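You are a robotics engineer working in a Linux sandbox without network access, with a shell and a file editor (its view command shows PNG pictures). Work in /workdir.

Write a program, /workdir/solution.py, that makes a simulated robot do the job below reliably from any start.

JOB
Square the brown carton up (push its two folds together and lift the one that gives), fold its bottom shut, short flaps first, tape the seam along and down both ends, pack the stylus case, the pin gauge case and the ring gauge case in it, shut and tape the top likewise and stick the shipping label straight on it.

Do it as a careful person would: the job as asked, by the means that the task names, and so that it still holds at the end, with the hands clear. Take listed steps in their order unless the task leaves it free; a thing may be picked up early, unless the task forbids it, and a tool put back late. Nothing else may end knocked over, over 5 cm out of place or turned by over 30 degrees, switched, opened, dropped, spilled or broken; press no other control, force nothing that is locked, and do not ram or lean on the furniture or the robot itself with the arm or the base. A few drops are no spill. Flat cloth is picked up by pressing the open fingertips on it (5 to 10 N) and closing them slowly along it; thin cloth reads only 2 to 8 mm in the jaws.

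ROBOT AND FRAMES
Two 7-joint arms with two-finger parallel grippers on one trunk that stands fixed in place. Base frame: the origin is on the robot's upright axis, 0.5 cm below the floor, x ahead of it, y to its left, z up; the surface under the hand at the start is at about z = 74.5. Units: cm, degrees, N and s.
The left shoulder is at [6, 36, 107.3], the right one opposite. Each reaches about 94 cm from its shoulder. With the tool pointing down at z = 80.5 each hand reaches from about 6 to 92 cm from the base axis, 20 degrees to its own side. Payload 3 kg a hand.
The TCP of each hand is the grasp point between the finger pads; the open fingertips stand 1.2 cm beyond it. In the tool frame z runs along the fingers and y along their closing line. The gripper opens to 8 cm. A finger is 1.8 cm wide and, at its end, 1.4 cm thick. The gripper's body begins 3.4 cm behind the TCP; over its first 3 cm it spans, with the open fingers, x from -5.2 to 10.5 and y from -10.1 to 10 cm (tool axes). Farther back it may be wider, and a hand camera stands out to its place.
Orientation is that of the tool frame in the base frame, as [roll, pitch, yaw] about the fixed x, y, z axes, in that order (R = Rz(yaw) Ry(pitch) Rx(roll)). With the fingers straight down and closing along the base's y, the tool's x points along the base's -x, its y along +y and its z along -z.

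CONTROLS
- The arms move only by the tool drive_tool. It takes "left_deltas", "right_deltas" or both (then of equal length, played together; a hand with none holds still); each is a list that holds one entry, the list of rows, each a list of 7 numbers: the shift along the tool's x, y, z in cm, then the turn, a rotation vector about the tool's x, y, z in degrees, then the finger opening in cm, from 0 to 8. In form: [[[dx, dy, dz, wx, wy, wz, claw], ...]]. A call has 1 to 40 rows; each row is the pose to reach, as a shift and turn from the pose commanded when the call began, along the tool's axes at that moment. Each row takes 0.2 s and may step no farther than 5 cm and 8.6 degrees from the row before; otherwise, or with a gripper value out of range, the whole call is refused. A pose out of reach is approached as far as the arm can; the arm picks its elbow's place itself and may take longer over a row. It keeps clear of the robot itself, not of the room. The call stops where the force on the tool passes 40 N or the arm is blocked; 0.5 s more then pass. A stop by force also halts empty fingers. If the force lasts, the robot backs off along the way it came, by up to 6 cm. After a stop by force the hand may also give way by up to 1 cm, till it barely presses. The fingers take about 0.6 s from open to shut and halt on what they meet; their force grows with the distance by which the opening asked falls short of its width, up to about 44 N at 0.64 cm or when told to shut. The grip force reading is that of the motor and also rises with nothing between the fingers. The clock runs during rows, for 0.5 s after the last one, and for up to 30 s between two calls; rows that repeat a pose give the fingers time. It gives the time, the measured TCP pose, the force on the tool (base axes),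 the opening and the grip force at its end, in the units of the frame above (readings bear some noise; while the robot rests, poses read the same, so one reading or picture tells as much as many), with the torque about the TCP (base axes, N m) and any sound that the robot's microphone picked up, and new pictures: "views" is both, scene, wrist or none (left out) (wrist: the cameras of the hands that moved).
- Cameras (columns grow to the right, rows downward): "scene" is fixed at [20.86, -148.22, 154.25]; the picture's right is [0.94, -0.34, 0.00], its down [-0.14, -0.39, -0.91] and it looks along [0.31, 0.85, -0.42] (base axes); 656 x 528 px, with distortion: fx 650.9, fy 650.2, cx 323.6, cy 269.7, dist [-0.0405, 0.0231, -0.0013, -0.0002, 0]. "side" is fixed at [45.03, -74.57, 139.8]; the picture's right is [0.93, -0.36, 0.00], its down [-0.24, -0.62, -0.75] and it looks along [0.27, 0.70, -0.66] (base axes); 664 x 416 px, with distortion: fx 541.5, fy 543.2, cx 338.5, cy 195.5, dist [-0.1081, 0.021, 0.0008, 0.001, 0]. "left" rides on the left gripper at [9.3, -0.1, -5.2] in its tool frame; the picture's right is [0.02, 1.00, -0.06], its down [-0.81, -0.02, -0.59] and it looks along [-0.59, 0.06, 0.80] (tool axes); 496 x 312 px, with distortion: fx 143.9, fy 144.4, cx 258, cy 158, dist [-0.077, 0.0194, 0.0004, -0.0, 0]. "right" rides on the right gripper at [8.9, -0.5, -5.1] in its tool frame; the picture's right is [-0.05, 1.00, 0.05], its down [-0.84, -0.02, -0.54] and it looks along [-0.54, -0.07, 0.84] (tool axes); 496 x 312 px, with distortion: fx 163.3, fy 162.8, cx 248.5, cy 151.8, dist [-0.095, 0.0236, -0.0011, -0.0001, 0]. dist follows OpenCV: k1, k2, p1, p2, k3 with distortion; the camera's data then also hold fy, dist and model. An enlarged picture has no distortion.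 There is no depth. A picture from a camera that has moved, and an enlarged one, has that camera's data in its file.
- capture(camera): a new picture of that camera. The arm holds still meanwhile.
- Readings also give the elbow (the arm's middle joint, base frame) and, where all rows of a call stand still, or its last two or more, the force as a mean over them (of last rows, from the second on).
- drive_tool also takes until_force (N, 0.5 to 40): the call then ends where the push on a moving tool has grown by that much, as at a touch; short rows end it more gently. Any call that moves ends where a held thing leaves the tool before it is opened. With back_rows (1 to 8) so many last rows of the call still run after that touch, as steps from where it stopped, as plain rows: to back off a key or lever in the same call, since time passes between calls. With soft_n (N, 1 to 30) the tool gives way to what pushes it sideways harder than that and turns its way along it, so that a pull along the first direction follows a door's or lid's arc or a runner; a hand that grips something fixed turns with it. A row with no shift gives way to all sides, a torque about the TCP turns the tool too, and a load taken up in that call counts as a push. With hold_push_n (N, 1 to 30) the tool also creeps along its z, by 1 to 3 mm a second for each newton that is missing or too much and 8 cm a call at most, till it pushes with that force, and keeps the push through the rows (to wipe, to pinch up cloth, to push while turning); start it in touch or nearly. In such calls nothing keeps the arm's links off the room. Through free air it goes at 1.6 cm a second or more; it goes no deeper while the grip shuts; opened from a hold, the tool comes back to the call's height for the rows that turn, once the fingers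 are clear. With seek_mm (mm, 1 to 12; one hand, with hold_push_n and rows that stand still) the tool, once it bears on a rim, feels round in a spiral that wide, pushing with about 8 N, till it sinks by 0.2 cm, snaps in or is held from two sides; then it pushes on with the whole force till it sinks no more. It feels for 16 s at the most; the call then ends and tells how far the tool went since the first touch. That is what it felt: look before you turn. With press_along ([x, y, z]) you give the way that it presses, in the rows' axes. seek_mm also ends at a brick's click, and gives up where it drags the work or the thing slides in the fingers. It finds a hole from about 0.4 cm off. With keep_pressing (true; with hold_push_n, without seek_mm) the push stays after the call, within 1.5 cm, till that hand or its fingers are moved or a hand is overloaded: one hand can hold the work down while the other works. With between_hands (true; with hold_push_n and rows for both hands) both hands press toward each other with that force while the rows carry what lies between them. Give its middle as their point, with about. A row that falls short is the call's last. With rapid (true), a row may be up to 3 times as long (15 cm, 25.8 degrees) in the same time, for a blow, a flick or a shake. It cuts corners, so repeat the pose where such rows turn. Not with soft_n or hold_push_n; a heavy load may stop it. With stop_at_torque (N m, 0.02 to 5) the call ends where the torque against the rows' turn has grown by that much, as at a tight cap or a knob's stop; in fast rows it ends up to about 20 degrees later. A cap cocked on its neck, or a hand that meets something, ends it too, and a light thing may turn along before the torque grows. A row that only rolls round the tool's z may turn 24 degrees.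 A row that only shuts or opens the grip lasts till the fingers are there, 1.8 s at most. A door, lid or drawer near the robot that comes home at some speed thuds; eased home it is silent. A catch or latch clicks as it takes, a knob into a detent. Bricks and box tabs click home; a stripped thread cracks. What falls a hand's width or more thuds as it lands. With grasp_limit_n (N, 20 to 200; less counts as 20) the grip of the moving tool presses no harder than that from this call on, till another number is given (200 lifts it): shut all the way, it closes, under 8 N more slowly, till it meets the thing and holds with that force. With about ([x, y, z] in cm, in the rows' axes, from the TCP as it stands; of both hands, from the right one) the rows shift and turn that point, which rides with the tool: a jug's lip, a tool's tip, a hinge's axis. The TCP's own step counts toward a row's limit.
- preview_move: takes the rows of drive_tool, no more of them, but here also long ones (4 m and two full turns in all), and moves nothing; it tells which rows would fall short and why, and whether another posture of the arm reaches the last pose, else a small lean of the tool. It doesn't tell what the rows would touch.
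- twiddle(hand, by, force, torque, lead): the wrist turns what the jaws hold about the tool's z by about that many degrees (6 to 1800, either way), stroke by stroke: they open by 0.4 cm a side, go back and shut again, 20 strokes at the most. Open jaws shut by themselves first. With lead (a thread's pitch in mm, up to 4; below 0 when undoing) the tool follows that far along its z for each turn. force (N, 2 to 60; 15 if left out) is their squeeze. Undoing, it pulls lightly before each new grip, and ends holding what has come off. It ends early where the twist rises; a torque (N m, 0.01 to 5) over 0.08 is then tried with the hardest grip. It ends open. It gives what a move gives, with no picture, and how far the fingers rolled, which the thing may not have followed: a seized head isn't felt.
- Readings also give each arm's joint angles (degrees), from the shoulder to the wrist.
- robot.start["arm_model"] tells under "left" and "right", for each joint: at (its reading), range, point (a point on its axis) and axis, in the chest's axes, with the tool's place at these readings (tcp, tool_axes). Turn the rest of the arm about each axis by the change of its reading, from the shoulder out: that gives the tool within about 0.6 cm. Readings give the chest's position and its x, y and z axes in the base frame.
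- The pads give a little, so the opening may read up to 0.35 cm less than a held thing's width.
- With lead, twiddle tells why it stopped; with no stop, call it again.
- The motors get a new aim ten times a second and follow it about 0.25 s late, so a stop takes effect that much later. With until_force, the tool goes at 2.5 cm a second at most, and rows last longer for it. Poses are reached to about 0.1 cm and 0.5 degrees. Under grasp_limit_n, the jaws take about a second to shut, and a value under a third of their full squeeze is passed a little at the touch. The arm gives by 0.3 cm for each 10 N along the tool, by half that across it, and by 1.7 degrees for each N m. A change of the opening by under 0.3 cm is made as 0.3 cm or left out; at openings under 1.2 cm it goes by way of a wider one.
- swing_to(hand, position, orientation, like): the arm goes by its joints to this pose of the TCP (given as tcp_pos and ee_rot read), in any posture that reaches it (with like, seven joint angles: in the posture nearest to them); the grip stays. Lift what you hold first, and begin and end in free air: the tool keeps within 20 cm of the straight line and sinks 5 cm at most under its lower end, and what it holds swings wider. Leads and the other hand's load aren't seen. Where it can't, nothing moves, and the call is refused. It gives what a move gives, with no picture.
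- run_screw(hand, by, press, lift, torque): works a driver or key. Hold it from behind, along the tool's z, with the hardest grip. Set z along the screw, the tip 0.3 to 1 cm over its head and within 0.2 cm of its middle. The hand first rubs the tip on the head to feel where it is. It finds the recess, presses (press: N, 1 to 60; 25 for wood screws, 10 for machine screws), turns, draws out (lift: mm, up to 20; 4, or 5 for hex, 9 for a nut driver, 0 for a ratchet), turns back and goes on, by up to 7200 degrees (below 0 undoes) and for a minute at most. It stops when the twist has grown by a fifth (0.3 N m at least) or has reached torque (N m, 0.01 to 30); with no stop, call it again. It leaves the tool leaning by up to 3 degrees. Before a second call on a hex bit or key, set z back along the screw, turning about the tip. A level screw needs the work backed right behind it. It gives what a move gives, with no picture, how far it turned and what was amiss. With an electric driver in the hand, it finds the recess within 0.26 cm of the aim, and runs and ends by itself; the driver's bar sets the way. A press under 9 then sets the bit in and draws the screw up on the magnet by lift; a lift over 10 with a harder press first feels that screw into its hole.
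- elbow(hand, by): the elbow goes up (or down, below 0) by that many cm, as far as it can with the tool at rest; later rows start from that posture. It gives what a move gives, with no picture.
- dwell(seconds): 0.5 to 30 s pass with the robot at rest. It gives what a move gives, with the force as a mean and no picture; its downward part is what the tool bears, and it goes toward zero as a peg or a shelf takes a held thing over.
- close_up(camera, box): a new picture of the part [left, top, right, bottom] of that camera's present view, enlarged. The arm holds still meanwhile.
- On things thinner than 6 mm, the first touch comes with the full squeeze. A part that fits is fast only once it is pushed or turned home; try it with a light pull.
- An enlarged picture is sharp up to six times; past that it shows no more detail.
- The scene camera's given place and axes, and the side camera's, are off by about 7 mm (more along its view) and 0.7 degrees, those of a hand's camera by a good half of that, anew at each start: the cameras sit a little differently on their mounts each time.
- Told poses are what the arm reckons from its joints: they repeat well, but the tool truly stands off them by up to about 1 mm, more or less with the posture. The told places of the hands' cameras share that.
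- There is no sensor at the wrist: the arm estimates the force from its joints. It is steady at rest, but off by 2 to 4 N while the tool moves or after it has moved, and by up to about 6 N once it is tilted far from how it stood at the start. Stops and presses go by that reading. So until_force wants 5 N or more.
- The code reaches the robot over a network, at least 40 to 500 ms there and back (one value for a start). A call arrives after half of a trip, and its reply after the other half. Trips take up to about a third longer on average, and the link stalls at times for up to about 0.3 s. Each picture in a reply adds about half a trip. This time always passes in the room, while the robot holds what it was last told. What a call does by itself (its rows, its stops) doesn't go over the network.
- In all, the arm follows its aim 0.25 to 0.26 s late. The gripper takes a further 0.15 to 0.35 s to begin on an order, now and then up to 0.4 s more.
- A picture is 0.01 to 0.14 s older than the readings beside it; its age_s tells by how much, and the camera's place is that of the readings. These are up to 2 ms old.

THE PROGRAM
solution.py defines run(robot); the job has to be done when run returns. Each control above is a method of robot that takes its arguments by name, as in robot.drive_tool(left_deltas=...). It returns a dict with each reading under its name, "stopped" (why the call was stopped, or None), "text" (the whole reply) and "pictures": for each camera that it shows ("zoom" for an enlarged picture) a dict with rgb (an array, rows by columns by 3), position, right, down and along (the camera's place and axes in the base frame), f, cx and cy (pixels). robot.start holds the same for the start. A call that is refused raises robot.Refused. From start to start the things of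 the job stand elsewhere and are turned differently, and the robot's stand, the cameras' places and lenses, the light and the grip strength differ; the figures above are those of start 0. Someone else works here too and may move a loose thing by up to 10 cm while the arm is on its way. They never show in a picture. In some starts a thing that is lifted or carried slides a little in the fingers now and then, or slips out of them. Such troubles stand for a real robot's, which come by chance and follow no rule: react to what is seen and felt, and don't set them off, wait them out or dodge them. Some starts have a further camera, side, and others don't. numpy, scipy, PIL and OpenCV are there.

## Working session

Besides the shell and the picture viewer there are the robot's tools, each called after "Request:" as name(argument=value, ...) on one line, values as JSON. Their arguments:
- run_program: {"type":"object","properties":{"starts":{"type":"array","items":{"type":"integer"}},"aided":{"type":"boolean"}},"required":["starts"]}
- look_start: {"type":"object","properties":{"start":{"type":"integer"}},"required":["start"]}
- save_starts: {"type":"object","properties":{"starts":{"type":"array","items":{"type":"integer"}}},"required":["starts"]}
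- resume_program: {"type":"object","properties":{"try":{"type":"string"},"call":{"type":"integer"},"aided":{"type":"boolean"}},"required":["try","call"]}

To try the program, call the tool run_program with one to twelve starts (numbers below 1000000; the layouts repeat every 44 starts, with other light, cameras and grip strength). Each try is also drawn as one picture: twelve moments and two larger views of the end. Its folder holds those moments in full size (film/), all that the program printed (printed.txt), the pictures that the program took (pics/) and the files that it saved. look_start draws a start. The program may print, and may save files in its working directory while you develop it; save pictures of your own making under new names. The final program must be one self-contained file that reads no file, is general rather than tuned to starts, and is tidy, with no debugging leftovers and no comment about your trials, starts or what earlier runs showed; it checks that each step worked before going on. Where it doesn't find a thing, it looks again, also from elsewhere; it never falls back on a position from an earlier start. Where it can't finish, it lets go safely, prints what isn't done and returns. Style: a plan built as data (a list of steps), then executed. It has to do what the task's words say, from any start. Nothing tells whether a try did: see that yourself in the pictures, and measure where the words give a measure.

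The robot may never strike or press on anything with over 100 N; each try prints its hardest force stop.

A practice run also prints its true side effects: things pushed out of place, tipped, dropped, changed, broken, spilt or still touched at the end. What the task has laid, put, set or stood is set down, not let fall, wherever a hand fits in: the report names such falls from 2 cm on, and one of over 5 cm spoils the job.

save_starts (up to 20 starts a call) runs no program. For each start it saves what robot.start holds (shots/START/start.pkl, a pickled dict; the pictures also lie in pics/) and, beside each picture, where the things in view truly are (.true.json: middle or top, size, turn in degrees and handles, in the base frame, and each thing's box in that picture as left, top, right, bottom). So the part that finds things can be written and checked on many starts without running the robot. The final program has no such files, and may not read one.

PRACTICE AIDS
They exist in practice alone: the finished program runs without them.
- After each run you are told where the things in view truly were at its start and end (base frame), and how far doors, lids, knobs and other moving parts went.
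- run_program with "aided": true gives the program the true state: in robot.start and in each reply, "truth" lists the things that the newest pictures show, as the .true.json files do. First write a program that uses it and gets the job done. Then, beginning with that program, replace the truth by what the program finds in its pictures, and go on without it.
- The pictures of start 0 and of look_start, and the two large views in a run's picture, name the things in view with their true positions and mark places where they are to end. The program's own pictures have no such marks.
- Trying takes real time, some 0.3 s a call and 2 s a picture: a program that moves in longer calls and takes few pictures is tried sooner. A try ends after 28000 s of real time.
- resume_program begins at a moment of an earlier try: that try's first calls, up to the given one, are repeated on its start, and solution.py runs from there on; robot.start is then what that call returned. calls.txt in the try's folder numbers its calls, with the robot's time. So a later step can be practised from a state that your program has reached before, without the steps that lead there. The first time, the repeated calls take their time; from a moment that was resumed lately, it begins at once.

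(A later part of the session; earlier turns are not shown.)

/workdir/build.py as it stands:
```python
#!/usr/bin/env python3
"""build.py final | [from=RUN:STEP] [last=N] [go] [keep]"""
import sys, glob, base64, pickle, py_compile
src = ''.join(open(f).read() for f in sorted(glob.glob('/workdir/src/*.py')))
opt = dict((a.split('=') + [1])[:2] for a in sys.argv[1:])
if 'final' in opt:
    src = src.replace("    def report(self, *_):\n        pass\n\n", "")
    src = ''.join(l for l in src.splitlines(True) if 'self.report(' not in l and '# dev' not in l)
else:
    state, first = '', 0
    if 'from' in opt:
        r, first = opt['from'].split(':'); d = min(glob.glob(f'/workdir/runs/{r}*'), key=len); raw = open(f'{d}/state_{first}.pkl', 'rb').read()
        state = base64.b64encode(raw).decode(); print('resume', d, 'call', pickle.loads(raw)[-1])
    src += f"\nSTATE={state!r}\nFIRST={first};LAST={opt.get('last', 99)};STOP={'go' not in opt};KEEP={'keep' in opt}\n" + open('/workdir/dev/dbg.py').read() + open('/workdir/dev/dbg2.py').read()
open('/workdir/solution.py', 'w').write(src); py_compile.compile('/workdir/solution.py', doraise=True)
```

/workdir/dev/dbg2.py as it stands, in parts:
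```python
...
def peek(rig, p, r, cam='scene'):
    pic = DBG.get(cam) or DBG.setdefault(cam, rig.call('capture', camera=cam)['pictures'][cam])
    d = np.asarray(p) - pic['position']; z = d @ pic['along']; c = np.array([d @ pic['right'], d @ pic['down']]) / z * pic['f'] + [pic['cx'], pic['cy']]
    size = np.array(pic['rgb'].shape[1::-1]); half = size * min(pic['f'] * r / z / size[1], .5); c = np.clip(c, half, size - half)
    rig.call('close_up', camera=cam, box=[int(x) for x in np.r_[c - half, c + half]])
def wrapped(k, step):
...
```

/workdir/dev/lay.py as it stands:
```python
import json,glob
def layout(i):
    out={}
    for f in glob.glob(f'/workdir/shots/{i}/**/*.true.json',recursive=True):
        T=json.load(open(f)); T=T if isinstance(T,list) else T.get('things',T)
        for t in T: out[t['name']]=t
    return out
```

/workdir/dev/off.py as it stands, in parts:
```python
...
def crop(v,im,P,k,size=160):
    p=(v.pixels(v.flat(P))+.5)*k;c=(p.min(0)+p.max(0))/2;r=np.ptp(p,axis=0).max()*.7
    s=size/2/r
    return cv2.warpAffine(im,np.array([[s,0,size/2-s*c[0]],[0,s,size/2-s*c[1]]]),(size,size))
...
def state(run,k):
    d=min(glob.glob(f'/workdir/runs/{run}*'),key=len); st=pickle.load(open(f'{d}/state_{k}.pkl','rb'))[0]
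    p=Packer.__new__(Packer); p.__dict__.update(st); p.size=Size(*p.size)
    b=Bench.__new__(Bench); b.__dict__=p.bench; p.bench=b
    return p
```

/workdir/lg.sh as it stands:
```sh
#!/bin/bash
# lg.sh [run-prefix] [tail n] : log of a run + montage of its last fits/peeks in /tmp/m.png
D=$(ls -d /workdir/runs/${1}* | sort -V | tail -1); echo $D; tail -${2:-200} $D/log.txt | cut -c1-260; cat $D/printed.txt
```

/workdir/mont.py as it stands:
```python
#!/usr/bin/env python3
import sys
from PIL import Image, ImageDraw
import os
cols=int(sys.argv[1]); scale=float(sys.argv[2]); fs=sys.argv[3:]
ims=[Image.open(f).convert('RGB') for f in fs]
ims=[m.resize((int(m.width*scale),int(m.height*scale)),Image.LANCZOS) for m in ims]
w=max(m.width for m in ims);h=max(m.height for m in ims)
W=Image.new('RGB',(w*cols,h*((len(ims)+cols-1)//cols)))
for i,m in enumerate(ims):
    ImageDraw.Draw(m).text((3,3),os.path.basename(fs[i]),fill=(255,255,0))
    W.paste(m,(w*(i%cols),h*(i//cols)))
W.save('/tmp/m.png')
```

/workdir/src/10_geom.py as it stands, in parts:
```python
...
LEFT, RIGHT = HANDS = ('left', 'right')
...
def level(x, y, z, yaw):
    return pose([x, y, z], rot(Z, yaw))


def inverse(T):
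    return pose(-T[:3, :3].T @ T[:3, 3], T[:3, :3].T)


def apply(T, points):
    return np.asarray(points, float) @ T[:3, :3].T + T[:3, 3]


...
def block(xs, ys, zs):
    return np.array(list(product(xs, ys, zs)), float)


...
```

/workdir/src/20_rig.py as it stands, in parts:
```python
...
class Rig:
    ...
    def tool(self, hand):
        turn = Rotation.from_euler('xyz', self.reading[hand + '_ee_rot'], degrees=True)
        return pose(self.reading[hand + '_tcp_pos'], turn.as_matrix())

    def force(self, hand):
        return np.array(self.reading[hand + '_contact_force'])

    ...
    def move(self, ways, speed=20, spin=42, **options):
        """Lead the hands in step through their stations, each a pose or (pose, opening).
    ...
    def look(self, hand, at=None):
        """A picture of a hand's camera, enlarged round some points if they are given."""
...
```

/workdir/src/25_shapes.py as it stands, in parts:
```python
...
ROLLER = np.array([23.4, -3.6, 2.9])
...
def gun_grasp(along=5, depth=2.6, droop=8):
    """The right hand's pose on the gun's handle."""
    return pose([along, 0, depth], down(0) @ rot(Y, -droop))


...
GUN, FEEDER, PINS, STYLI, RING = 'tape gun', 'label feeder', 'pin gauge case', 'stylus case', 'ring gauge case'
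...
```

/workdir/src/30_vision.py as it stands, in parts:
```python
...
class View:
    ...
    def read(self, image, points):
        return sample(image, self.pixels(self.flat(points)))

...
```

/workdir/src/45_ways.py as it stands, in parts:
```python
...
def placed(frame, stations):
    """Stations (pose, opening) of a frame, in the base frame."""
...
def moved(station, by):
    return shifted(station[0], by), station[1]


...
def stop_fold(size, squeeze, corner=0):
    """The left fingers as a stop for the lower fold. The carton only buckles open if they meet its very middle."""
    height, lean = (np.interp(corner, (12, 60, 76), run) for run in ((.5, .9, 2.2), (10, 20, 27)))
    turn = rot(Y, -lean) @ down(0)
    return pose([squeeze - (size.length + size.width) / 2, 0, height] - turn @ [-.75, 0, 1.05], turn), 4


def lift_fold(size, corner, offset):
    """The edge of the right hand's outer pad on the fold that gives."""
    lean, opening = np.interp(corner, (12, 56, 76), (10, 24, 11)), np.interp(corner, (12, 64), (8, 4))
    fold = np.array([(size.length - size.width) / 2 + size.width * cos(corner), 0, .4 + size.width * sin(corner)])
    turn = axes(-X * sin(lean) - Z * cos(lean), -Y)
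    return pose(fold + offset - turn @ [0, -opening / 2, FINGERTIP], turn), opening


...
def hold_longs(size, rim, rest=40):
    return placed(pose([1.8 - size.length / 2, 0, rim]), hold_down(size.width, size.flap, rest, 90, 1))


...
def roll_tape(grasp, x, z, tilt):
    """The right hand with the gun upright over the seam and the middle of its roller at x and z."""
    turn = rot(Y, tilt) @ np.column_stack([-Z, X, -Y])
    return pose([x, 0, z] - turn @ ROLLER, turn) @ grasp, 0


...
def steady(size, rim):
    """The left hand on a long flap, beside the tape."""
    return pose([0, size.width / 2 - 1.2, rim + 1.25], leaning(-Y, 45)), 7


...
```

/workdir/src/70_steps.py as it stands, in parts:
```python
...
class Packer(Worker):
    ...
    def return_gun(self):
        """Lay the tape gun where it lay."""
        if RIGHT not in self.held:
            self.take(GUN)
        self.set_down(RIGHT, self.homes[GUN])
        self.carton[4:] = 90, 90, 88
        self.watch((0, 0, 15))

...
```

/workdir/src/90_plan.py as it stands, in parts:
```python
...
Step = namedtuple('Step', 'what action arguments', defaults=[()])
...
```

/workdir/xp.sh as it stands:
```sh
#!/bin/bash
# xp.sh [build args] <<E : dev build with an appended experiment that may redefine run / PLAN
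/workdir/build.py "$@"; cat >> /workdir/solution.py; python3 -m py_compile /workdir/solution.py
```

```bash
cd /workdir && D=$(ls -d runs/099*); cut -c1-420 $D/log.txt; ./mont.py 3 0.9 $(ls $D/pics/*zoom.png | tail -3)
```

```text
== 6 x (call 119)
Size(length=np.float64(19.851097181025068), width=np.float64(14.251097181025045), height=np.float64(9.948560970320033)) [51.03 -7.46 24.23 74.   88.98 85.   45.21]
#120 t=317.1 r:[ 66.8 0.1 104.7] e=0.04 F=[-1 -0 -4] g=2.2 bb=89 ft=2 @50.8,-7.2,90.5,-156 
   gun [19.07  0.04 26.6 ] model [19.23 -0.02 26.58] 2.21
{'name': 'red tape gun', 'centre': [68.4, 0.4, 100.6], 'size': [30.7, 12.5, 5.8], 'yaw': -165.0, 'tilt': 90, 'foot_top_z': [85.0, 116.1], 'handles': [[67.1, -0.2, 110.0]]}
#121 t=318.6 r:[ 65.3 -0.5 104.7] e=0.04 F=[ 0 1 -2] g=2.2 bb=89 ft=2 
   gun [17.45  0.11 26.6 ] model [17.55  0.02 26.59] 2.21
#124 t=320.4 r:[ 64.9 -0.7 104.7] e=0.09 F=[-0 1 -3] g=2.2 bb=89 ft=2 
   gun [17.    0.09 26.5 ] model [17.09  0.05 26.54] 2.21
#125 t=321.5 r:[ 64.5 -0.9 104.8] e=0.07 F=[ 3 2 -3] g=2.2 bb=89 ft=2 
   gun [16.56  0.07 26.6 ] model [16.69 -0.   26.63] 2.21
#128 t=323.1 r:[ 64 -1.1 104.7] e=0.11 F=[ 3 2 -2] g=2.2 bb=89 heard: rip
   gun [16.24  0.1  26.6 ] model [16.28  0.01 26.63] 2.21
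#129 t=324.9 r:[ 64 -1.2 107.7] e=0.09 F=[ 4 2 -4] g=2.2  heard: rip
   gun [16.11  0.05 29.5 ] model [16.2  -0.   29.57] 2.21
#130 t=326.4 r:[ 64 -1.2 109.7] e=0.06 F=[ 1 1 -2] g=2.2  
   gun [16.11  0.05 31.6 ] model [16.14 -0.01 31.59] 2.21
== end (call 132)
```

View /tmp/m.png

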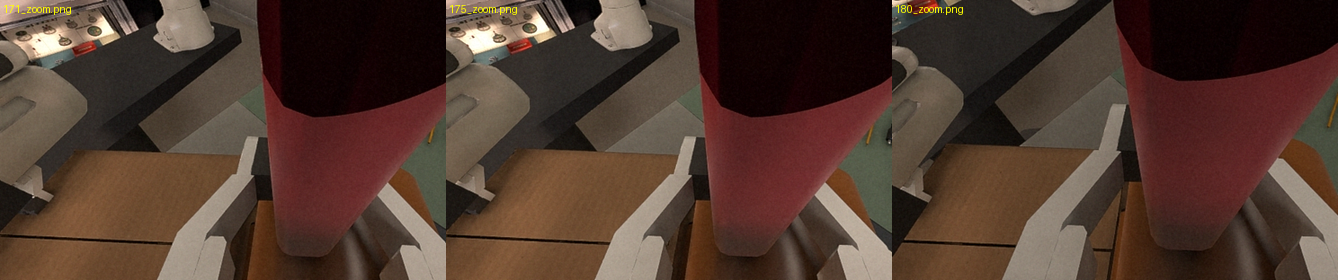

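```bash
cd /workdir && grep -A24 '^== 16' runs/098_start1/log.txt | cut -c1-170 | tail -11; ls runs/098_start1/film | tail -4; sed -n 1,60p dev/t4.py | cut -c1-200 | grep -v '^$' | head -40
```

```text
#311 t=866.2 l:[46.3 -5.4 84.8] e=0.29 F=[ 1 -1 7] g=1.5 bt=88 ft=88 lt=90 rt=90 
#312 t=870.4 r:[71.8 2.6 96.4] e=0.28 F=[-1 1 -2] g=2.2 bt=88 ft=87 lt=90 rt=90 
#313 t=877.8 r:[ 63 -0.1 103.2] e=0.07 F=[-0 2 4] g=2.2 bt=90 ft=90 lt=90 rt=90 heard: rip
#314 t=883.8 l:[52.4 2.3 85.6] e=0.14 F=[-1 3 -1] g=7.0 bt=90 ft=90 lt=90 rt=90 heard: rip
#315 t=885.2 l:[52.4 2.3 84.9] e=0.18 F=[-1 3 5] g=7.0 bt=90 ft=90 lt=90 rt=90 
#316 t=894.0 r:[34 -9.1 97.6] e=0.23 F=[-1 2 4] g=2.2 bt=90 ft=90 lt=90 rt=90 heard: rip, rip, snap
#317 t=900.4 r:[ 28.6 -10.9 89.4] e=0.30 F=[-5 1 -1] g=2.2 q=[ 36 6 -22 169 102 83 -59] bt=90 ft=90 lt=90 rt=90 
#318 t=904.2 r:[35.7 -8.6 95.4] e=0.21 F=[-7 1 0] g=2.2 bt=90 ft=90 lt=90 rt=90 
#319 t=907.4 r:[ 32.2 -9.7 104.6] e=0.25 F=[-3 0 -2] g=2.2 bt=90 ft=90 lt=90 rt=90 
#320 t=911.5 r:[ 61.1 -13.1 117.9] e=0.31 F=[-3 2 -3] g=2.2 bt=90 ft=90 lt=90 rt=90 
#321 t=913.2 l:[51.8 4.2 89.8] e=0.13 F=[ 0 3 -1] g=7.0 bt=90 ft=90 lt=90 rt=90 
08_550s.png
09_728s.png
10_811s.png
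11_931s.png
def run(robot):
    g = Rig(robot)
    pic = g.snap('scene')
    def see(x=57, r=12): g.zoom_at('scene', pic, [x, -16, 90], r); g.angles()
    O = np.array([55.5, -15.8, 92.4]); W = 14.8
    GT = pose([5, 0, -.3], axes(-Z, -X) @ rot(Y, 0))
    def P(x, z, phi):
        R = rot(Z, 2) @ rot(Y, phi) @ np.column_stack([-Z, X, -Y])
        return pose(O + x * hd(2) + z * Z - R @ [23.4, -3.6, 0], R) @ GT
    assert g.r['right_finger_gap'] > 1
    g.go('right', P(13, -5, 5), v=2)
    g.go('right', P(10.5, -5, 2), v=.5)
    g.go('right', [P(10.5, 0, 2), P(10.5, 1.3, -3), P(9, 1.25, -5), P(8, 1, -5), P(6.5, 1, -5)], v=.5)
    g.go('left', [shifted(g.aim['left'], [-1, .5, 1.3]), shifted(g.aim['left'], [-4, 16, 2.5])], v=2)
    S = pose(O + 5.8*Y + 1.25*Z, axes(-Y-Z, Z))
    g.go('left', [shifted(S, 6*Z+8*Y), shifted(S, .8*Z)], claw=7); g.go('left', shifted(S, -.1*Z), v=.3)
    O = O + 7 * hd(2)
    g.both(shifted(S, -.1*Z + 7*hd(2)), P(6.5, 1, -5), v=.7); g.angles()
    O[:2] = g.fresh['brown carton inside']['top'][:2]; log(O)
    g.go('right', [P(0, .9, -35), P(-8, .6, -55)], v=.8)
    g.go('right', [P(-11, .6, -60), P(-12.3, .1, -62), P(-12.5, -1.6, -65)], v=.5); see(52, 7)
    g.go('right', [P(-11.8, -1.8, -65)], v=.5); see(52, 7)
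    g.go('right', [P(-11.7, -5.5, -65)], v=.5); see(52, 7)
    for phi in (-52, -44, -36, -28):
        g.go('right', P(-11.7, -5.5, phi), w=2); see(52, 7)
    g.go('right', P(-15, -5, -28), v=1); see(52)
    g.go('right', P(-15, 10, -28), v=3); g.go('left', shifted(g.aim['left'], 15*Z)); see(60, 16)
```

```bash
cd /workdir && ./xp.sh from=098_start1:17 <<'E'
def x(self):
    rig = self.rig
    frame = self.frame(15)
    peek(rig, apply(frame, [0,0,6]), 11)
    try: peek(rig, apply(frame, [0,0,6]), 11, 'side')
    except Exception: pass
    self.return_gun()
    P = apply(frame, block((-10,10),(-7,7),(0,10)))
    for h in HANDS: rig.look(h, P)
PLAN=[wrapped(17, Step('x', x))]
E
```

```text
resume /workdir/runs/098_start1 call 321
```

```bash
cd /workdir && python3 -c "
from PIL import Image
im=Image.open('runs/098_start1/film/11_931s.png'); print(im.size)
im=Image.open('runs/098_start1/film.png'); print(im.size); im.crop((0,im.size[1]//2,im.size[0],im.size[1])).save('/tmp/m.png')"
```

```text
(640, 400)
(1280, 1000)
```

View /tmp/m.png

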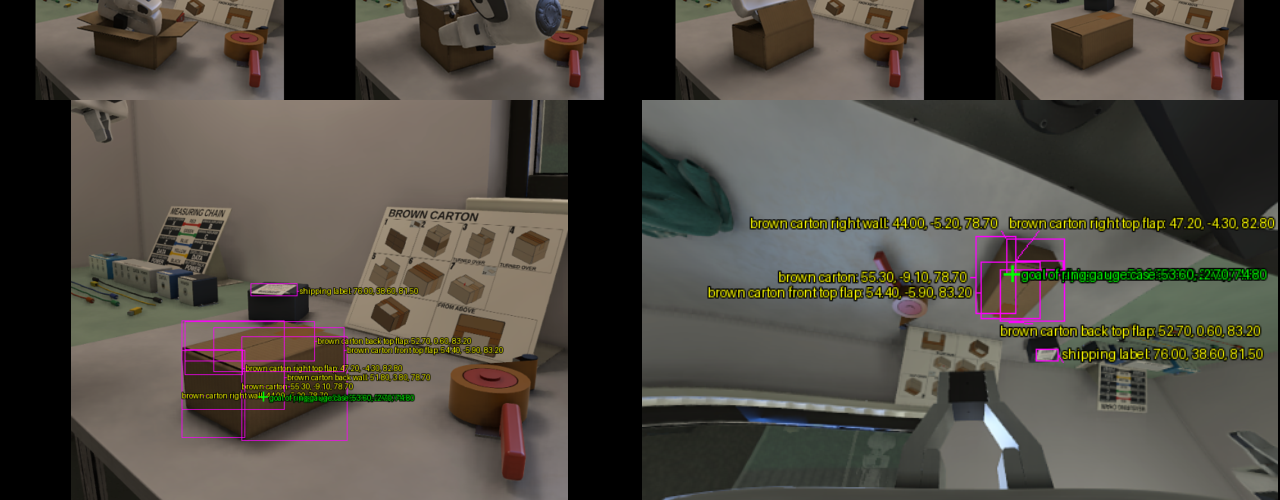

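```bash
cd /workdir && ./xp.sh from=098_start21:6 <<'E'
def x(self):
    rig, size, rim = self.rig, self.size, self.rim
    frame, grasp = self.frame(15), gun_grasp(4.99, 2.48, 7.71)
    rig.claw[RIGHT] = 0
    global log
    _log = log; log = lambda *a: None
    def go(x, z, tilt, y=0, speed=2.5, say=True):
        rig.heard = ''
        rig.move({RIGHT: placed(frame, moved(roll_tape(grasp, x, top + z, tilt), y * Y))}, speed)
        if say: _log(f'{x-end:.1f} {z:.2f} {tilt}', (rig.force(RIGHT) @ frame[:3,:3]).round(1), apply(inverse(frame) @ rig.tool(RIGHT) @ inverse(grasp), ROLLER)[[0,2]] - [end, top], rig.heard[7:])
    end, top = size.length / 2 + .4, rim + .2
    see = lambda: peek(rig, apply(frame, [0, 0, top-2]), 8)
    go(end + 2, -5, 2)
    go(end - .3, -5, 2)
    for z in (-4, -3, -2, -1, 0): go(end - .3, z, 2)
    go(end + .3, 1.3, -3); go(end - 1.2, 1.25, -11)
    for z in (1.1, .9, .7, .6): go(end - 2, z, -11)
    see()
    rig.move({LEFT: placed(frame, [moved(hold_longs(size, rim)[-1], by) for by in ([-1, .5, .7], [-4, 16, 2])]) + placed(frame, [moved(steady(size, rim), by) for by in ([0, 8, 6], .8 * Z)])}, 10)
    rig.move({LEFT: moved(placed(frame, steady(size, rim)), -.1 * Z)}, 1.5)
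    for k, z in enumerate((.6, .6, .7, .7, .8, .8, .9, .9, 1, 1, 1.1, 1.1, 1.2, 1.2, 1.2, 1.2)):
        go(end - 3 - k, z, -11)
        if k % 4 == 3: see()
    log = _log
PLAN=[wrapped(6, Step('x', x))]
E
```

```text
resume /workdir/runs/098_start21 call 119
```

Request:
resume_program(try="098_start21", call=135)

```text
start 21: the program ran to its end; ended at 361 s after 37 calls; force stops 0; side effects: parcel front bottom is still touched; parcel gun is still touched; picture: runs/100_start21/film.png
truly, at the start (base frame, cm): stylus case middle [70.7, -18.8, 75.3], turned 128.0 degrees; brown carton inside top [57.8, -27.3, 81.5], turned -167.0 degrees; pin gauge case middle [67.2, 9.2, 75.5], turned -116.0 degrees; ring gauge case middle [74.0, -12.9, 75.5], turned -46.0 degrees; shipping label middle [76.2, 5.0, 81.5], turned -102.0 degrees; brown carton back wall middle [44.9, -34.7, 75.1], turned to 178.0 degrees (shut 90.0, open 0.0); brown carton right wall middle [42.2, -35.4, 74.5], turned to 2.0 degrees (shut 90.0, open 0.0); brown carton back top flap middle [46.8, -43.1, 75.1], turned to 0.0 degrees (shut 90.0, open 0.0); brown carton back bottom flap middle [42.9, -26.4, 75.1], turned to 0.0 degrees (shut 90.0, open 0.0); brown carton right top flap middle [44.1, -43.3, 74.5], turned to -0.0 degrees (shut 90.0, open 0.0); brown carton right bottom flap middle [40.4, -27.4, 74.5], turned to -0.0 degrees (shut 90.0, open 0.0); label feeder middle [78.7, 4.5, 77.8], turned -102.0 degrees; brown carton front top flap middle [60.8, -39.8, 74.2], turned to 0.0 degrees (shut 90.0, open 0.0); brown carton left wall middle [61.4, -30.8, 74.8], turned to 2.0 degrees (shut 90.0, open 0.0); brown carton front bottom flap middle [56.8, -23.1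, 74.2], turned to 0.0 degrees (shut 90.0, open 0.0); brown carton left top flap middle [63.3, -38.8, 74.8], turned to 0.0 degrees (shut 90.0, open 0.0)
truly, at the end (base frame, cm): brown carton middle [47.7, -0.7, 86.2], turned -156.0 degrees; stylus case middle [70.7, -18.8, 75.3], turned 128.0 degrees; brown carton inside top [50.6, -7.4, 90.5], turned -156.0 degrees; ring gauge case middle [74.0, -12.9, 75.5], turned -46.0 degrees; shipping label middle [76.2, 5.0, 81.5], turned -102.0 degrees; brown carton front bottom flap middle [49.1, -4.1, 91.0], turned to 90.2 degrees (shut 90.0, open 0.0); red tape gun middle [46.4, -9.8, 107.5], turned 3.0 degrees; brown carton left bottom flap middle [56.4, -4.9, 90.7], turned to 90.0 degrees (shut 90.0, open 0.0); brown carton right bottom flap middle [44.7, -10.0, 90.7], turned to 90.0 degrees (shut 90.0, open 0.0); brown carton back bottom flap middle [52.0, -10.8, 91.0], turned to 90.3 degrees (shut 90.0, open 0.0); brown carton left wall middle [59.8, -3.5, 86.2], turned to 89.7 degrees (shut 90.0, open 0.0); brown carton right wall middle [41.4, -11.5, 86.2], turned to 89.7 degrees (shut 90.0, open 0.0); brown carton back wall middle [53.5, -14.2, 86.2], turned to 90.3 degrees (shut 90.0, open 0.0); brown carton left top flap middle [59.8, -3.5, 78.0], turned to 0.0 degrees (shut 90.0, open 0.0); brown carton right top flap middle [41.4, -11.4, 78.0], turned to -0.0 degrees (shut 90.0, open 0.0); brown carton back top flap middle [53.5, -14.1, 77.6], turned to 1.0 degrees (shut 90.0, open 0.0)
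truly, parts that move: brown carton back wall turns from 90 (shut) to 0 (open) degrees: 178 at the start, 90.3 to 178 on the way, 90.3 at the end; brown carton right wall turns from 90 (shut) to 0 (open) degrees: 2 at the start, 2 to 89.7 on the way, 89.7 at the end; brown carton back top flap turns from 90 (shut) to 0 (open) degrees: 0 at the start, 0 to 1.1 on the way, 1 at the end; brown carton back bottom flap turns from 90 (shut) to 0 (open) degrees: 0 at the start, 0 to 90.3 on the way, 90.3 at the end; brown carton right top flap turns from 90 (shut) to 0 (open) degrees: -0 at the start, -0 to -0 on the way, -0 at the end; brown carton right bottom flap turns from 90 (shut) to 0 (open) degrees: -0 at the start, -0 to 90 on the way, 90 at the end; brown carton front top flap turns from 90 (shut) to 0 (open) degrees: 0 at the start, 0 to 0 on the way, 0 at the end; brown carton left wall turns from 90 (shut) to 0 (open) degrees: 2 at the start, 2 to 89.7 on the way, 89.7 at the end
```

```bash
cd /workdir && D=$(ls -d runs/100*); cut -c1-420 $D/log.txt; ./mont.py 3 0.7 $(ls $D/pics/*zoom.png | tail -5)
```

```text
== 6 x (call 119)
2.0 -5.00 2 [ 0.4  1.1 -3.9] [ 2.02 -5.  ] 
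-0.3 -5.00 2 [ 5.   1.1 -4.1] [ 0.29 -5.07] rip
-0.3 -4.00 2 [ 3.3  0.  -4.7] [ 0.23 -4.09] rip
-0.3 -3.00 2 [ 2.4  0.1 -4.1] [ 0.2  -3.11] 
-0.3 -2.00 2 [ 4.3  0.4 -4.6] [ 0.21 -2.13] rip
-0.3 -1.00 2 [ 2.1 -0.1 -4.9] [ 0.22 -1.11] 
-0.3 0.00 2 [ 2.1  0.  -2.3] [-0.05 -0.04] 
0.3 1.30 -3 [-0.1  1.3 -3.4] [0.31 1.23] 
-1.2 1.25 -11 [-0.3  1.1 -2. ] [-1.17  1.24] 
-2.0 1.10 -11 [ 0.1 -0.5 -3.8] [-1.89  1.05] 
-2.0 0.90 -11 [-0.6 -0.5 -2.9] [-2.01  0.93] 
-2.0 0.70 -11 [-1.4 -0.   2.8] [-1.99  0.81] rip
-2.0 0.60 -11 [-2.   0.2  5.7] [-2.01  0.82] 
-3.0 0.60 -11 [0.8 1.2 5.9] [-2.74  0.81] rip
-4.0 0.60 -11 [2.2 0.5 6.9] [-3.76  0.8 ] 
-5.0 0.70 -11 [2.2 1.4 5.6] [-4.84  0.81] rip
-6.0 0.70 -11 [1.7 0.8 5.8] [-5.77  0.8 ] 
-7.0 0.80 -11 [-0.1  0.   1.8] [-6.87  0.8 ] 
-8.0 0.80 -11 [-0.1  1.3  1.6] [-7.89  0.82] rip
-9.0 0.90 -11 [ 9.8  1.2 -1.3] [-8.34  0.92] 
-10.0 0.90 -11 [12.7 -0.9  1.2] [-9.05  1.05] 
-11.0 1.00 -11 [ 1.1  0.4 -3. ] [-10.95   0.97] 
-12.0 1.00 -11 [-0.4  1.5 -2.5] [-11.91   0.96] 
-13.0 1.10 -11 [-0.7  1.  -2. ] [-12.92   1.09] 
-14.0 1.10 -11 [ 0.3  1.1 -2.7] [-13.95   1.07] 
-15.0 1.20 -11 [-0.4  1.4 -3.2] [-14.96   1.22] 
-16.0 1.20 -11 [-1.1  0.8 -3.2] [-15.98   1.16] 
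-17.0 1.20 -11 [ 0.3 -0.3 -1.7] [-16.95   1.16] 
-18.0 1.20 -11 [ 1.   1.7 -1.8] [-17.95   1.16] snap
== end (call 156)
```

View /tmp/m.png

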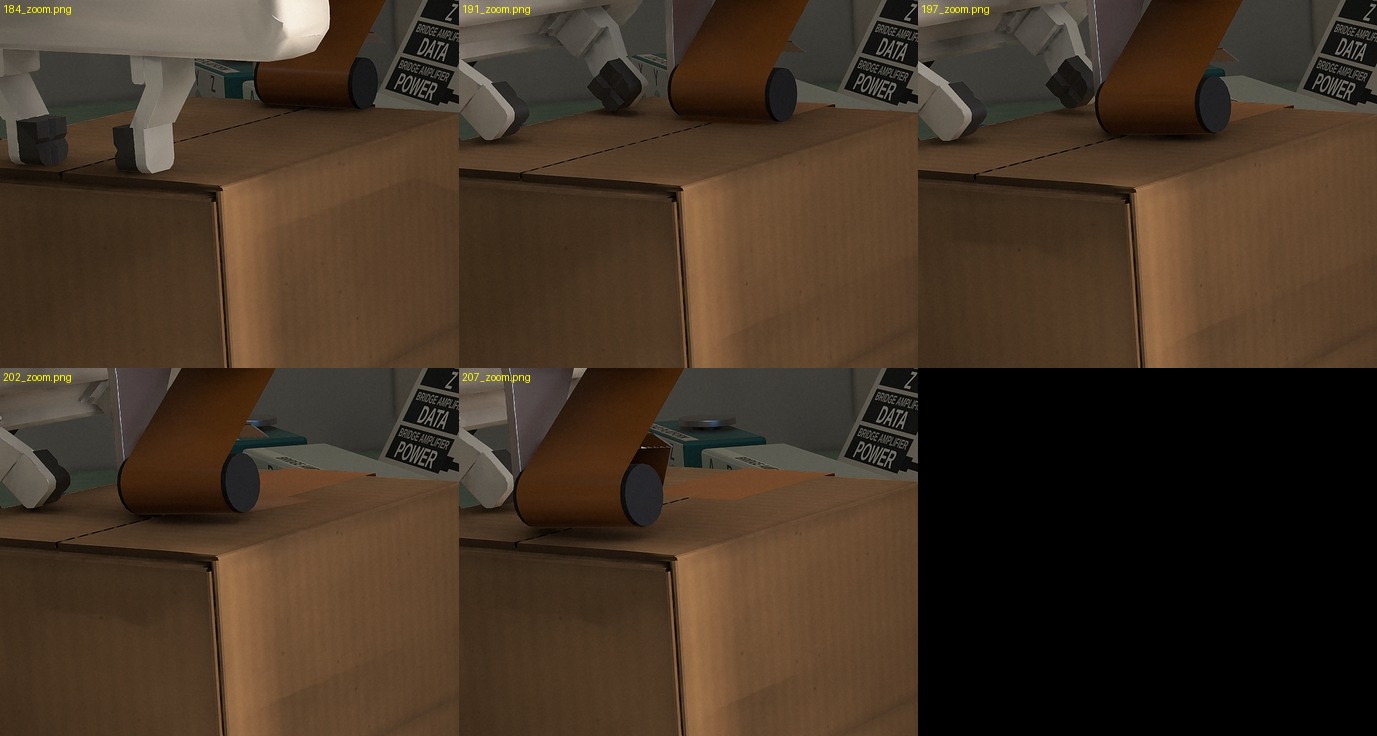

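```bash
cd /workdir
cat > /tmp/a.py <<'E'
exec(open('/workdir/dev/off.py').read())
from lay import layout
for s in (1,2,7,12,21,23):
    p=state(f'098_start{s}',2); t=layout(s)['brown carton inside']
    print(s,np.round(p.size,2),t['size'],'z',round(p.carton[3],2),'rim est',round(p.carton[3]+p.size.flap+p.size.height,2), 'gun',p.bench.things[GUN][:3].round())
E
python3 /tmp/a.py; grep -B14 '^!!' runs/098_start2/log.txt | cut -c1-190 | head -11;  grep 'spot' runs/098_start*/log.txt | cut -c6-60 | tr '\n' ' '
```

```text
1 [19.89 13.09  9.32] [18.2, 11.9] z 74.09 rim est 90.15 gun [ 69. -33.  44.]
2 [19.77 14.67 10.08] [18.5, 13.2] z 74.85 rim est 92.47 gun [ 74. -58.  42.]
7 [18.79 15.49  9.14] [17.6, 14.1] z 73.78 rim est 90.86 gun [ 83. -61.  54.]
12 [20.9 14.  10.1] [19.5, 12.8] z 73.09 rim est 90.39 gun [ 50. -61.  32.]
21 [19.85 14.25  9.95] [18.5, 13.1] z 74.0 rim est 91.28 gun [ 53. -72.  23.]
23 [21.31 13.51  9.91] [19.4, 12.1] z 74.28 rim est 91.14 gun [ 89. -55.  49.]
   carton 0.80 54.26 -26.08 -65.57 74.85 34.45 24.91 14.67 
   spot 2.31 54.26 -26.08 -65.57 
#39 t=73.0 l:[46.1 -8.7 79.2] e=0.24 F=[-0 0 2] g=4.0 r:[ 60.4 -39.6 80.6] e=0.04 F=[-1 0 0] g=8.0 lw=2 rw=2 
#40 t=74.4 l:[46.2 -8.7 76.3] e=0.19 F=[-1 0 0] g=4.0 r:[ 60.3 -39.7 77.7] e=0.08 F=[-0 2 -0] g=8.0 lw=2 rw=2 
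#41 t=75.9 l:[46.6 -9.9 76.3] e=0.31 F=[-1 1 2] g=4.0 r:[ 59.8 -38.5 77.8] e=0.08 F=[ 1 2 -1] g=8.0 lw=2 rw=2 @47.3,-21.6,82.4,-66 
#42 t=76.9 l:[ 46.7 -10 76.3] e=0.29 F=[-3 4 2] g=4.0 r:[ 59.8 -38.5 77.8] e=0.22 F=[ 3 -2 -1] g=8.0 lw=2 rw=2 
#43 t=77.9 l:[ 46.8 -10 76.3] e=0.32 F=[-5 7 5] g=4.0 r:[ 59.8 -38.5 77.8] e=0.38 F=[ 4 -3 -1] g=8.0 lw=2 rw=2 
#44 t=79.6 l:[ 46.8 -10 76.3] e=0.36 F=[-5 8 5] g=4.0 r:[ 59.8 -38.4 79.7] e=0.32 F=[ 3 -7 -0] g=8.0 lw=2 rw=2 @47.2,-21.2,83,-66 
#45 t=81.4 l:[ 46.9 -10.2 76.3] e=0.78 F=[-10 21 7] g=4.0 r:[ 59.8 -38.4 80 ] e=1.01 F=[ 9 -16 3] g=8.0 lw=11 rw=11 @47.5,-21.8,82.4,-66 
#46 t=85.4 l:[46.7 -9.8 76.3] e=0.35 F=[-2 4 -1] g=4.0 r:[ 58.8 -36.1 87.5] e=0.24 F=[ 4 -3 2] g=5.6 lw=46 rw=46 
#47 t=89.4 l:[46.5 -9.4 77.6] e=0.21 F=[-1 2 -0] g=4.0 r:[ 56 -30 90.9] e=0.05 F=[ 1 -0 0] g=4.0 lw=82 rw=82 @47.6,-22,83.4,-66 
098_start1/log.txt:   spot 3.73 52.00 -2.00 -80.00  098_start1/log.txt:   spot 2.81 52.00 -2.00 -80.00  098_start1/log.txt:   spot 2.46 52.00 -2.00 -80.00  098_start1/log.txt:   spot 1.27 51.93 -2.23 -82.38  098_start1/log.txt:   spot 1.57 52.00 2.00 -90.00  098_start1/log.txt:   spot 0.39 51.89 1.92 -91.31  098_start1/log.txt:   spot 2.69 56.00 0.00 12.00  098_start1/log.txt:   spot 0.28 55.97 0.13 12.57  098_start1/log.txt:   spot 2.73 54.00 -4.00 120.00  098_start1/log.txt:   spot 1.30 53.86 -3.99 120.62  098_start1/log.txt:   spot 1.58 54.00 -4.00 90.00  098_start1/log.txt:   spot 0.17 53.37 -3.88 91.09  098_start1/log.txt:   spot 2.27 54.00 -4.00 18.00  098_start1/log.txt:   spot 0.25 53.97 -3.43 17.70  098_start12/log.txt:   spot 9.83 50.00 -22.00 310.00  098_start12/log.txt:   spot 5.83 50.00 -22.00 310.00  098_start12/log.txt:   spot 3.97 50.00 -22.00 310.00  098_start12/log.txt:   spot 3.45 50.00 -22.00 310.00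  098_start12/log.txt:   spot 1.89 46.00 -18.00 270.00  098_start12/log.txt:   spot 0.21 45.90 -17.85 269.73  098_start12/log.txt:   spot 8.07 52.00 -10.00 24.00  098_start12/log.txt:   spot 4.07 52.00 -10.00 24.00  098_start12/log.txt:   spot 1.38 52.13 -10.00 24.31  098_start2/log.txt:   spot 3.89 54.00 -26.00 -62.00  098_start2/log.txt:   spot 2.31 54.26 -26.08 -65.57  098_start21/log.txt:   spot 4.12 52.00 -30.00 -68.00  098_start21/log.txt:   spot 2.86 52.00 -30.00 -68.00  098_start21/log.txt:   spot 1.58 52.07 -30.06 -68.63  098_start21/log.txt:   spot 1.80 50.96 -27.15 -70.24  098_start21/log.txt:   spot 7.22 50.00 -8.00 24.00  098_start21/log.txt:   spot 3.25 49.99 -7.89 24.20  098_start23/log.txt:   spot 3.49 54.00 -28.00 -68.00  098_start23/log.txt:   spot 2.63 54.00 -28.00 -68.00  098_start23/log.txt:   spot 2.44 54.00 -28.00 -68.00  098_start23/log.txt:   spot 1.38 53.46 -25.88 -74.29  098_start23/log.txt:   spot 11.67 56.00 -10.00 198.00  098_start23/log.txt:   spot 7.67 56.00 -10.00 198.00  098_start23/log.txt:   spot 3.67 56.00 -10.00 198.00  098_start23/log.txt:   spot 0.18 56.15 -9.89 198.99  098_start7/log.txt:   spot 5.12 56.00 -36.00 -80.00  098_start7/log.txt:   spot 2.85 56.85 -36.25 -81.35  098_start7/log.txt:   spot 1.53 56.24 -31.98 -81.80  098_start7/log.txt:   spot 9.19 56.00 -10.00 18.00  098_start7/log.txt:   spot 5.19 56.00 -10.00 18.00  098_start7/log.txt:   spot 1.13 56.41 -9.95 17.86  
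```

```bash
cd /workdir && grep -n 'def ' src/30_vision.py src/40_find.py | cut -c5-120 | tr '\n' ';'; sed -n '/^def outline/,$p' src/30_vision.py | sed -n '/^def edges\|^def fit\|^def calibrate\|^def adjust\|^def refine/,$p'; sed -n '/^def calibrate/,/^def [a-bd-z]/p' src/40_find.py
```

```text
30_vision.py:19:def sample(image, pixels, outside=0.):;30_vision.py:28:    def __init__(self, picture, tool, opening, eye):;30_vision.py:38:    def mount(self, error):;30_vision.py:44:    def without(self, bodies):;30_vision.py:51:    def cover(self, body):;30_vision.py:58:    def flat(self, points):;30_vision.py:62:    def pixels(self, flat):;30_vision.py:71:    def read(self, image, points):;30_vision.py:74:    def tint(self, name):;30_vision.py:80:    def contrast(self, name):;30_vision.py:83:    def balance(self, points):;30_vision.py:93:def slope(image):;30_vision.py:97:def search(shape, start, colour, views, radius, yaws, cell=.5):;30_vision.py:104:        def shadow(body):;30_vision.py:132:def outline(bodies, view):;30_vision.py:160:def trace(bodies, view, contrast, span):;30_vision.py:186:    def misses(moved):;30_vision.py:191:def fit(shape, start, slack, colour, views, spans=(1.6, 1, .6, .4)):;30_vision.py:202:        def misses(at):;40_find.py:8:def overhead(views, colour, z):;40_find.py:15:def find_flat_carton(views, known=None):;40_find.py:28:def read_slots(views, values):;40_find.py:40:def calibrate(views, values):;40_find.py:44:    def shape(all_values):;40_find.py:57:def clearest(views, place):;40_find.py:64:def find_near(kind, values, views, radius):;40_find.py:72:def find_anywhere(kind, views, z):;40_find.py:86:def find_edge(views, carton):;40_find.py:103:def find_leaflet(views, z):;40_find.py:112:    def stand(yaw, distance):;40_find.py:115:    def seen(plane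, points):;40_find.py:119:    def agreement(plane):;40_find.py:133:def find_clutter(views, z):;def fit(shape, start, slack, colour, views, spans=(1.6, 1, .6, .4)):
    """Fit a shape's outline to its colour's edges. Slack tells how far each value may be off.

    Gives (the share of the outline that meets an edge, values)."""
    start, slack = np.array(start, float), np.array(slack, float)
    values, free = start.copy(), np.flatnonzero(slack)
    contrasts = [view.contrast(colour) for view in views]
    for span in spans:
        bodies = shape(values)
        traces = [trace(bodies, view, contrast, span) for view, contrast in zip(views, contrasts)]

        def misses(at):
            corners = np.concatenate(shape(at))
            return np.concatenate([miss(corners) for miss, _ in traces])
        miss = misses(values)
        slopes = np.column_stack([(misses(values + .01 * np.eye(len(values))[k]) - miss) / .01 for k in free])
        change = np.zeros(len(free))
        for scale in (span, span / 2, span / 4, span / 4):
            weight = 6 / (1 + ((miss + slopes @ change) / scale) ** 2) ** 2
            change = -np.linalg.solve(slopes.T * weight @ slopes + np.diag(slack[free] ** -2),
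                                      slopes.T @ (weight * miss) + (values - start)[free] / slack[free] ** 2)
        values[free] += change
    return (abs(misses(values)) < .3).sum() / max(sum(count for _, count in traces), 40), values
def calibrate(views, values):
    """Fit the flat carton and the mounts of both cameras to the same pictures."""
    eyes = list({id(view.eye): view.eye for view in views}.values())

    def shape(all_values):
        for eye, error in zip(eyes, all_values[7:].reshape(-1, 6)):
            eye['mount'] = error.copy()
        for view in views:
            view.mount(view.eye['mount'])
        return flat_carton(all_values[:7])
    start = np.r_[values, np.zeros(6 * len(eyes))]
    slack = [9, 9, 20, 0, 9, 9, 0] + [.8] * 6 * len(eyes)
    support, fitted = fit(shape, start, slack, 'card', views, (2, 1.4, 1, .6, .5, .4))
    shape(fitted)
    return support, fitted[:7]


def clearest(views, place):
    """Of each camera's views the one that shows most of a place's surroundings."""
    around = place + block(range(-8, 9, 2), range(-8, 9, 2), (0, 4))
    ranked = sorted(views, key=lambda view: view.read(view.clear, around).sum())
    return list({id(view.eye): view for view in ranked}.values())


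def find_near(kind, values, views, radius):
```

```bash
cd /workdir && for r in 096_start2 098_start1 098_start7 098_start23; do echo $r; grep -A40 '^== 2' runs/$r/log.txt | grep -A4 'lw=\(7\|8\)' | head -4 | cut -c1-150; done; grep '^#50' runs/098_start2/log.txt | cut -c120-; sed -n '47,50p' runs/098_start2/calls.txt | cut -c1-200
```

```text
096_start2
#47 t=88.1 l:[ 49.6 -12 77.6] e=0.03 F=[-2 2 -2] g=4.0 r:[ 55.5 -33.6 91 ] e=0.24 F=[-0 -0 -1] g=4.0 lw=83 rw=83 @48.5,-24.7,83.4,-75 
#48 t=89.3 r:[ 55.5 -33.5 90.9] e=0.33 F=[ 0 -2 8] g=4.0 lw=83 rw=83 
#49 t=90.2 r:[ 55.5 -33.6 90.8] e=0.59 F=[-2 -4 16] g=4.0 lw=83 rw=83 
#50 t=92.4 l:[ 49.1 -10.2 77.7] e=0.13 F=[-3 5 2] g=4.0 r:[ 54.7 -30.3 91.2] e=0.61 F=[-0 -4 14] g=4.0  @48.2,-23.4,82.4,-75 
098_start1
#62 t=132.2 l:[49.7 15 76.9] e=0.13 F=[ 0 4 -1] g=4.0 r:[52.5 -6.9 88.7] e=0.11 F=[ 2 -1 3] g=4.0 lw=82 rw=82 @47.5,2.9,81.8,-82 
#63 t=133.4 r:[52.5 -6.8 88.6] e=0.41 F=[-0 -4 9] g=4.0 lw=82 rw=82 
#64 t=134.4 r:[52.5 -6.8 88.6] e=0.65 F=[-3 -5 14] g=4.0 lw=82 rw=82 
#65 t=136.6 l:[49.4 16.8 76.9] e=0.11 F=[-0 2 -0] g=4.0 r:[52.2 -3.8 89 ] e=0.73 F=[-2 -2 15] g=4.0 lw=87 rw=87 @47.4,4.1,80.9,-82 
098_start7
#53 t=85.2 l:[ 54.2 -18.3 76.5] e=0.05 F=[ 0 1 -1] g=4.0 r:[ 57.3 -39.9 90.7] e=0.07 F=[ 1 -1 0] g=4.0 lw=83 @51.9,-30.4,82.7,-82 
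#54 t=86.2 r:[ 57.4 -39.8 90.6] e=0.43 F=[-3 -5 14] g=4.0 lw=83 
#55 t=87.0 r:[ 57.4 -39.8 90.6] e=0.48 F=[-2 -4 13] g=4.0 lw=83 
#56 t=89.0 l:[ 53.8 -16.6 76.6] e=0.04 F=[-1 0 -1] g=4.0 r:[ 56.8 -36.2 91 ] e=0.52 F=[-2 -3 16] g=4.0  @51.8,-29.5,81.8,-82 
098_start23
#58 t=101.1 l:[ 49.3 -10.3 77 ] e=0.09 F=[-2 -0 -0] g=4.0 r:[ 55.4 -33.5 89.2] e=0.08 F=[ 1 -3 -1] g=4.0 lw=78 rw=78 @48.5,-23.2,82.3,-75 
#59 t=102.1 r:[ 55.4 -33.2 89 ] e=0.24 F=[ 0 -4 3] g=4.0 lw=80 rw=80 
#60 t=103.1 r:[ 55.4 -33.4 89 ] e=0.61 F=[-2 -7 11] g=4.0 lw=79 rw=79 
#61 t=105.1 l:[48.9 -8.7 77.1] e=0.08 F=[ 3 -2 0] g=4.0 r:[ 54.7 -30.4 89.4] e=0.82 F=[-0 -6 16] g=4.0 lw=82 rw=82 @48.2,-21.5,81.3,-75 
,82.4,-66 stopped in row 3 (right hand): the force on the tool passed its limit at 40 N (the readings are from after the stop); the commanded pose is now the measured one
47 89.4 s drive_tool
48 90.5 s drive_tool
49 91.5 s drive_tool
50 92.8 s drive_tool
```

```bash
cd /workdir && ./xp.sh from=098_start2:2 <<'E'
def x(self):
    rig, size = self.rig, self.size
    frame = level(54.26, -26.08, 74.85, -65.57)
    rig.aim[RIGHT], rig.claw[RIGHT] = placed(frame, lift_fold(size, 77, -.88 * Z))
    rig.aim[LEFT], rig.claw[LEFT] = placed(frame, stop_fold(size, .1, 76))
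    for corner in (78, 80, 82, 84, 86, 88, 90):
        rig.move(placed(frame, {LEFT: stop_fold(size, (77 - corner) / 8, 76), RIGHT: lift_fold(size, corner, -.88 * Z)}), 3)
    log(rig.reading['right_joint angles'], rig.reading['left_joint angles'])
PLAN=[wrapped(2, Step('x', x))]
E
```

```text
resume /workdir/runs/098_start2 call 28
```

Request:
resume_program(try="098_start2", call=49, aided=true)

```text
start 2: the program ran to its end; ended at 99 s after 7 calls; force stops 0; side effects: parcel right is still touched; parcel back is still touched; parcel left is still touched; picture: runs/101_start2/film.png
truly, at the start (base frame, cm): brown carton middle [64.6, -13.0, 75.0], turned -87.0 degrees; stylus case middle [64.8, 15.0, 76.2], turned -15.0 degrees; brown carton inside top [60.2, -13.2, 82.4], turned -87.0 degrees; pin gauge case middle [62.2, 3.1, 76.4], turned -134.0 degrees; ring gauge case middle [76.2, 5.6, 76.5], turned -95.0 degrees; shipping label middle [86.7, 12.5, 82.4], turned -100.0 degrees; brown carton back bottom flap middle [56.6, -27.9, 75.9], turned to 0.0 degrees (shut 90.0, open 0.0); brown carton right bottom flap middle [57.2, -30.5, 75.3], turned to -0.0 degrees (shut 90.0, open 0.0); brown carton back wall middle [65.3, -27.4, 75.9], turned to 178.0 degrees (shut 90.0, open 0.0); brown carton right wall middle [65.5, -30.1, 75.3], turned to 2.0 degrees (shut 90.0, open 0.0); brown carton front bottom flap middle [55.9, -13.5, 75.0], turned to 0.0 degrees (shut 90.0, open 0.0); brown carton left bottom flap middle [56.1, -10.8, 75.7], turned to 0.0 degrees (shut 90.0, open 0.0); brown carton back top flap middle [74.0, -27.0, 75.9], turned to 0.0 degrees (shut 90.0, open 0.0); brown carton right top flap middle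 [73.8, -29.6, 75.3], turned to -0.0 degrees (shut 90.0, open 0.0); brown carton left wall middle [64.5, -10.4, 75.7], turned to 2.0 degrees (shut 90.0, open 0.0); brown carton front top flap middle [73.3, -12.6, 75.0], turned to 0.0 degrees (shut 90.0, open 0.0)
truly, at the end (base frame, cm): brown carton middle [51.1, -18.9, 75.0], turned -66.0 degrees; stylus case middle [64.8, 15.0, 76.2], turned -15.0 degrees; brown carton inside top [47.1, -20.7, 82.4], turned -66.0 degrees; pin gauge case middle [62.2, 3.1, 76.4], turned -134.0 degrees; ring gauge case middle [76.2, 5.6, 76.5], turned -95.0 degrees; shipping label middle [86.7, 12.5, 82.4], turned -100.0 degrees; brown carton left wall middle [47.1, -10.1, 82.4], turned to 87.0 degrees (shut 90.0, open 0.0); brown carton back wall middle [51.4, -19.6, 89.8], turned to 93.0 degrees (shut 90.0, open 0.0); brown carton right wall middle [55.4, -28.4, 82.4], turned to 87.0 degrees (shut 90.0, open 0.0); brown carton left bottom flap middle [39.5, -13.5, 82.4], turned to 0.0 degrees (shut 90.0, open 0.0); brown carton left top flap middle [54.7, -6.7, 82.4], turned to 0.0 degrees (shut 90.0, open 0.0); brown carton back top flap middle [59.4, -16.0, 89.8], turned to 0.1 degrees (shut 90.0, open 0.0); brown carton back bottom flap middle [43.5, -23.2, 89.8], turned to 0.1 degrees (shut 90.0, open 0.0); brown carton right top flap middle [63.0, -24.9, 82.4], turned to -0.0 degrees (shut 90.0, open 0.0); brown carton right bottom flap middle [47.8, -31.8, 82.4], turned to -0.0 degrees (shut 90.0, open 0.0); brown carton front bottom flap middle [43.2, -22.5, 75.0], turned to 0.1 degrees (shut 90.0, open 0.0)
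truly, parts that move: brown carton back bottom flap turns from 90 (shut) to 0 (open) degrees: 0 at the start, 0 to 0.1 on the way, 0.1 at the end; brown carton right bottom flap turns from 90 (shut) to 0 (open) degrees: -0 at the start, -0 to -0 on the way, -0 at the end; brown carton back wall turns from 90 (shut) to 0 (open) degrees: 178 at the start, 93 to 178 on the way, 93 at the end; brown carton right wall turns from 90 (shut) to 0 (open) degrees: 2 at the start, 2 to 87 on the way, 87 at the end; brown carton front bottom flap turns from 90 (shut) to 0 (open) degrees: 0 at the start, 0 to 0.1 on the way, 0.1 at the end; brown carton left bottom flap turns from 90 (shut) to 0 (open) degrees: 0 at the start, 0 to 0 on the way, 0 at the end; brown carton back top flap turns from 90 (shut) to 0 (open) degrees: 0 at the start, 0 to 0.1 on the way, 0.1 at the end; brown carton right top flap turns from 90 (shut) to 0 (open) degrees: -0 at the start, -0 to -0 on the way, -0 at the end
```

```bash
cd /workdir && ./lg.sh 1 12
```

```text
/workdir/runs/101_start2
== 2 x (call 28)
#29 t=92.5 l:[46.4 -9.2 77.6] e=0.24 F=[-1 3 -1] g=4.0 r:[ 56 -29.8 90.8] e=0.57 F=[-0 -5 14] g=4.0 lw=82 rw=82 @47.5,-21.9,83.2,-66 
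#30 t=93.9 l:[46.3 -9 77.7] e=0.20 F=[-1 2 0] g=4.0 r:[ 55.7 -29.3 90.8] e=0.51 F=[1 0 1] g=4.0 lw=77 rw=77 @47.1,-20.9,82.4,-66 
#31 t=95.1 l:[46.2 -8.8 77.7] e=0.24 F=[-0 1 -0] g=4.0 r:[ 55.6 -28.8 90.9] e=0.48 F=[ 0 -2 12] g=4.0 lw=79 rw=79 
#32 t=96.0 l:[46.1 -8.6 77.7] e=0.17 F=[-0 1 -0] g=4.0 r:[ 55.3 -28.3 91 ] e=0.49 F=[-0 -3 14] g=4.0 lw=81 rw=81 
#33 t=97.0 l:[45.9 -8.3 77.7] e=0.26 F=[-1 2 -0] g=4.0 r:[ 55.1 -27.8 91 ] e=0.50 F=[-1 -3 13] g=4.0 lw=83 rw=83 
#34 t=98.0 l:[45.8 -8 77.7] e=0.26 F=[-2 3 -0] g=4.0 r:[ 55 -27.3 91.1] e=0.54 F=[-0 -2 14] g=4.0 lw=85 rw=85 
#35 t=98.9 l:[45.8 -7.9 77.7] e=0.24 F=[-4 4 1] g=4.0 r:[ 54.8 -26.9 91.2] e=0.59 F=[-1 -4 14] g=4.0 lw=87 rw=87 
[113.7, -25.6, -106.4, 135.0, -22.1, 42.8, -0.9] [29.0, 39.2, 8.1, 124.2, -53.8, -10.9, 23.6]
== end (call 35)
```

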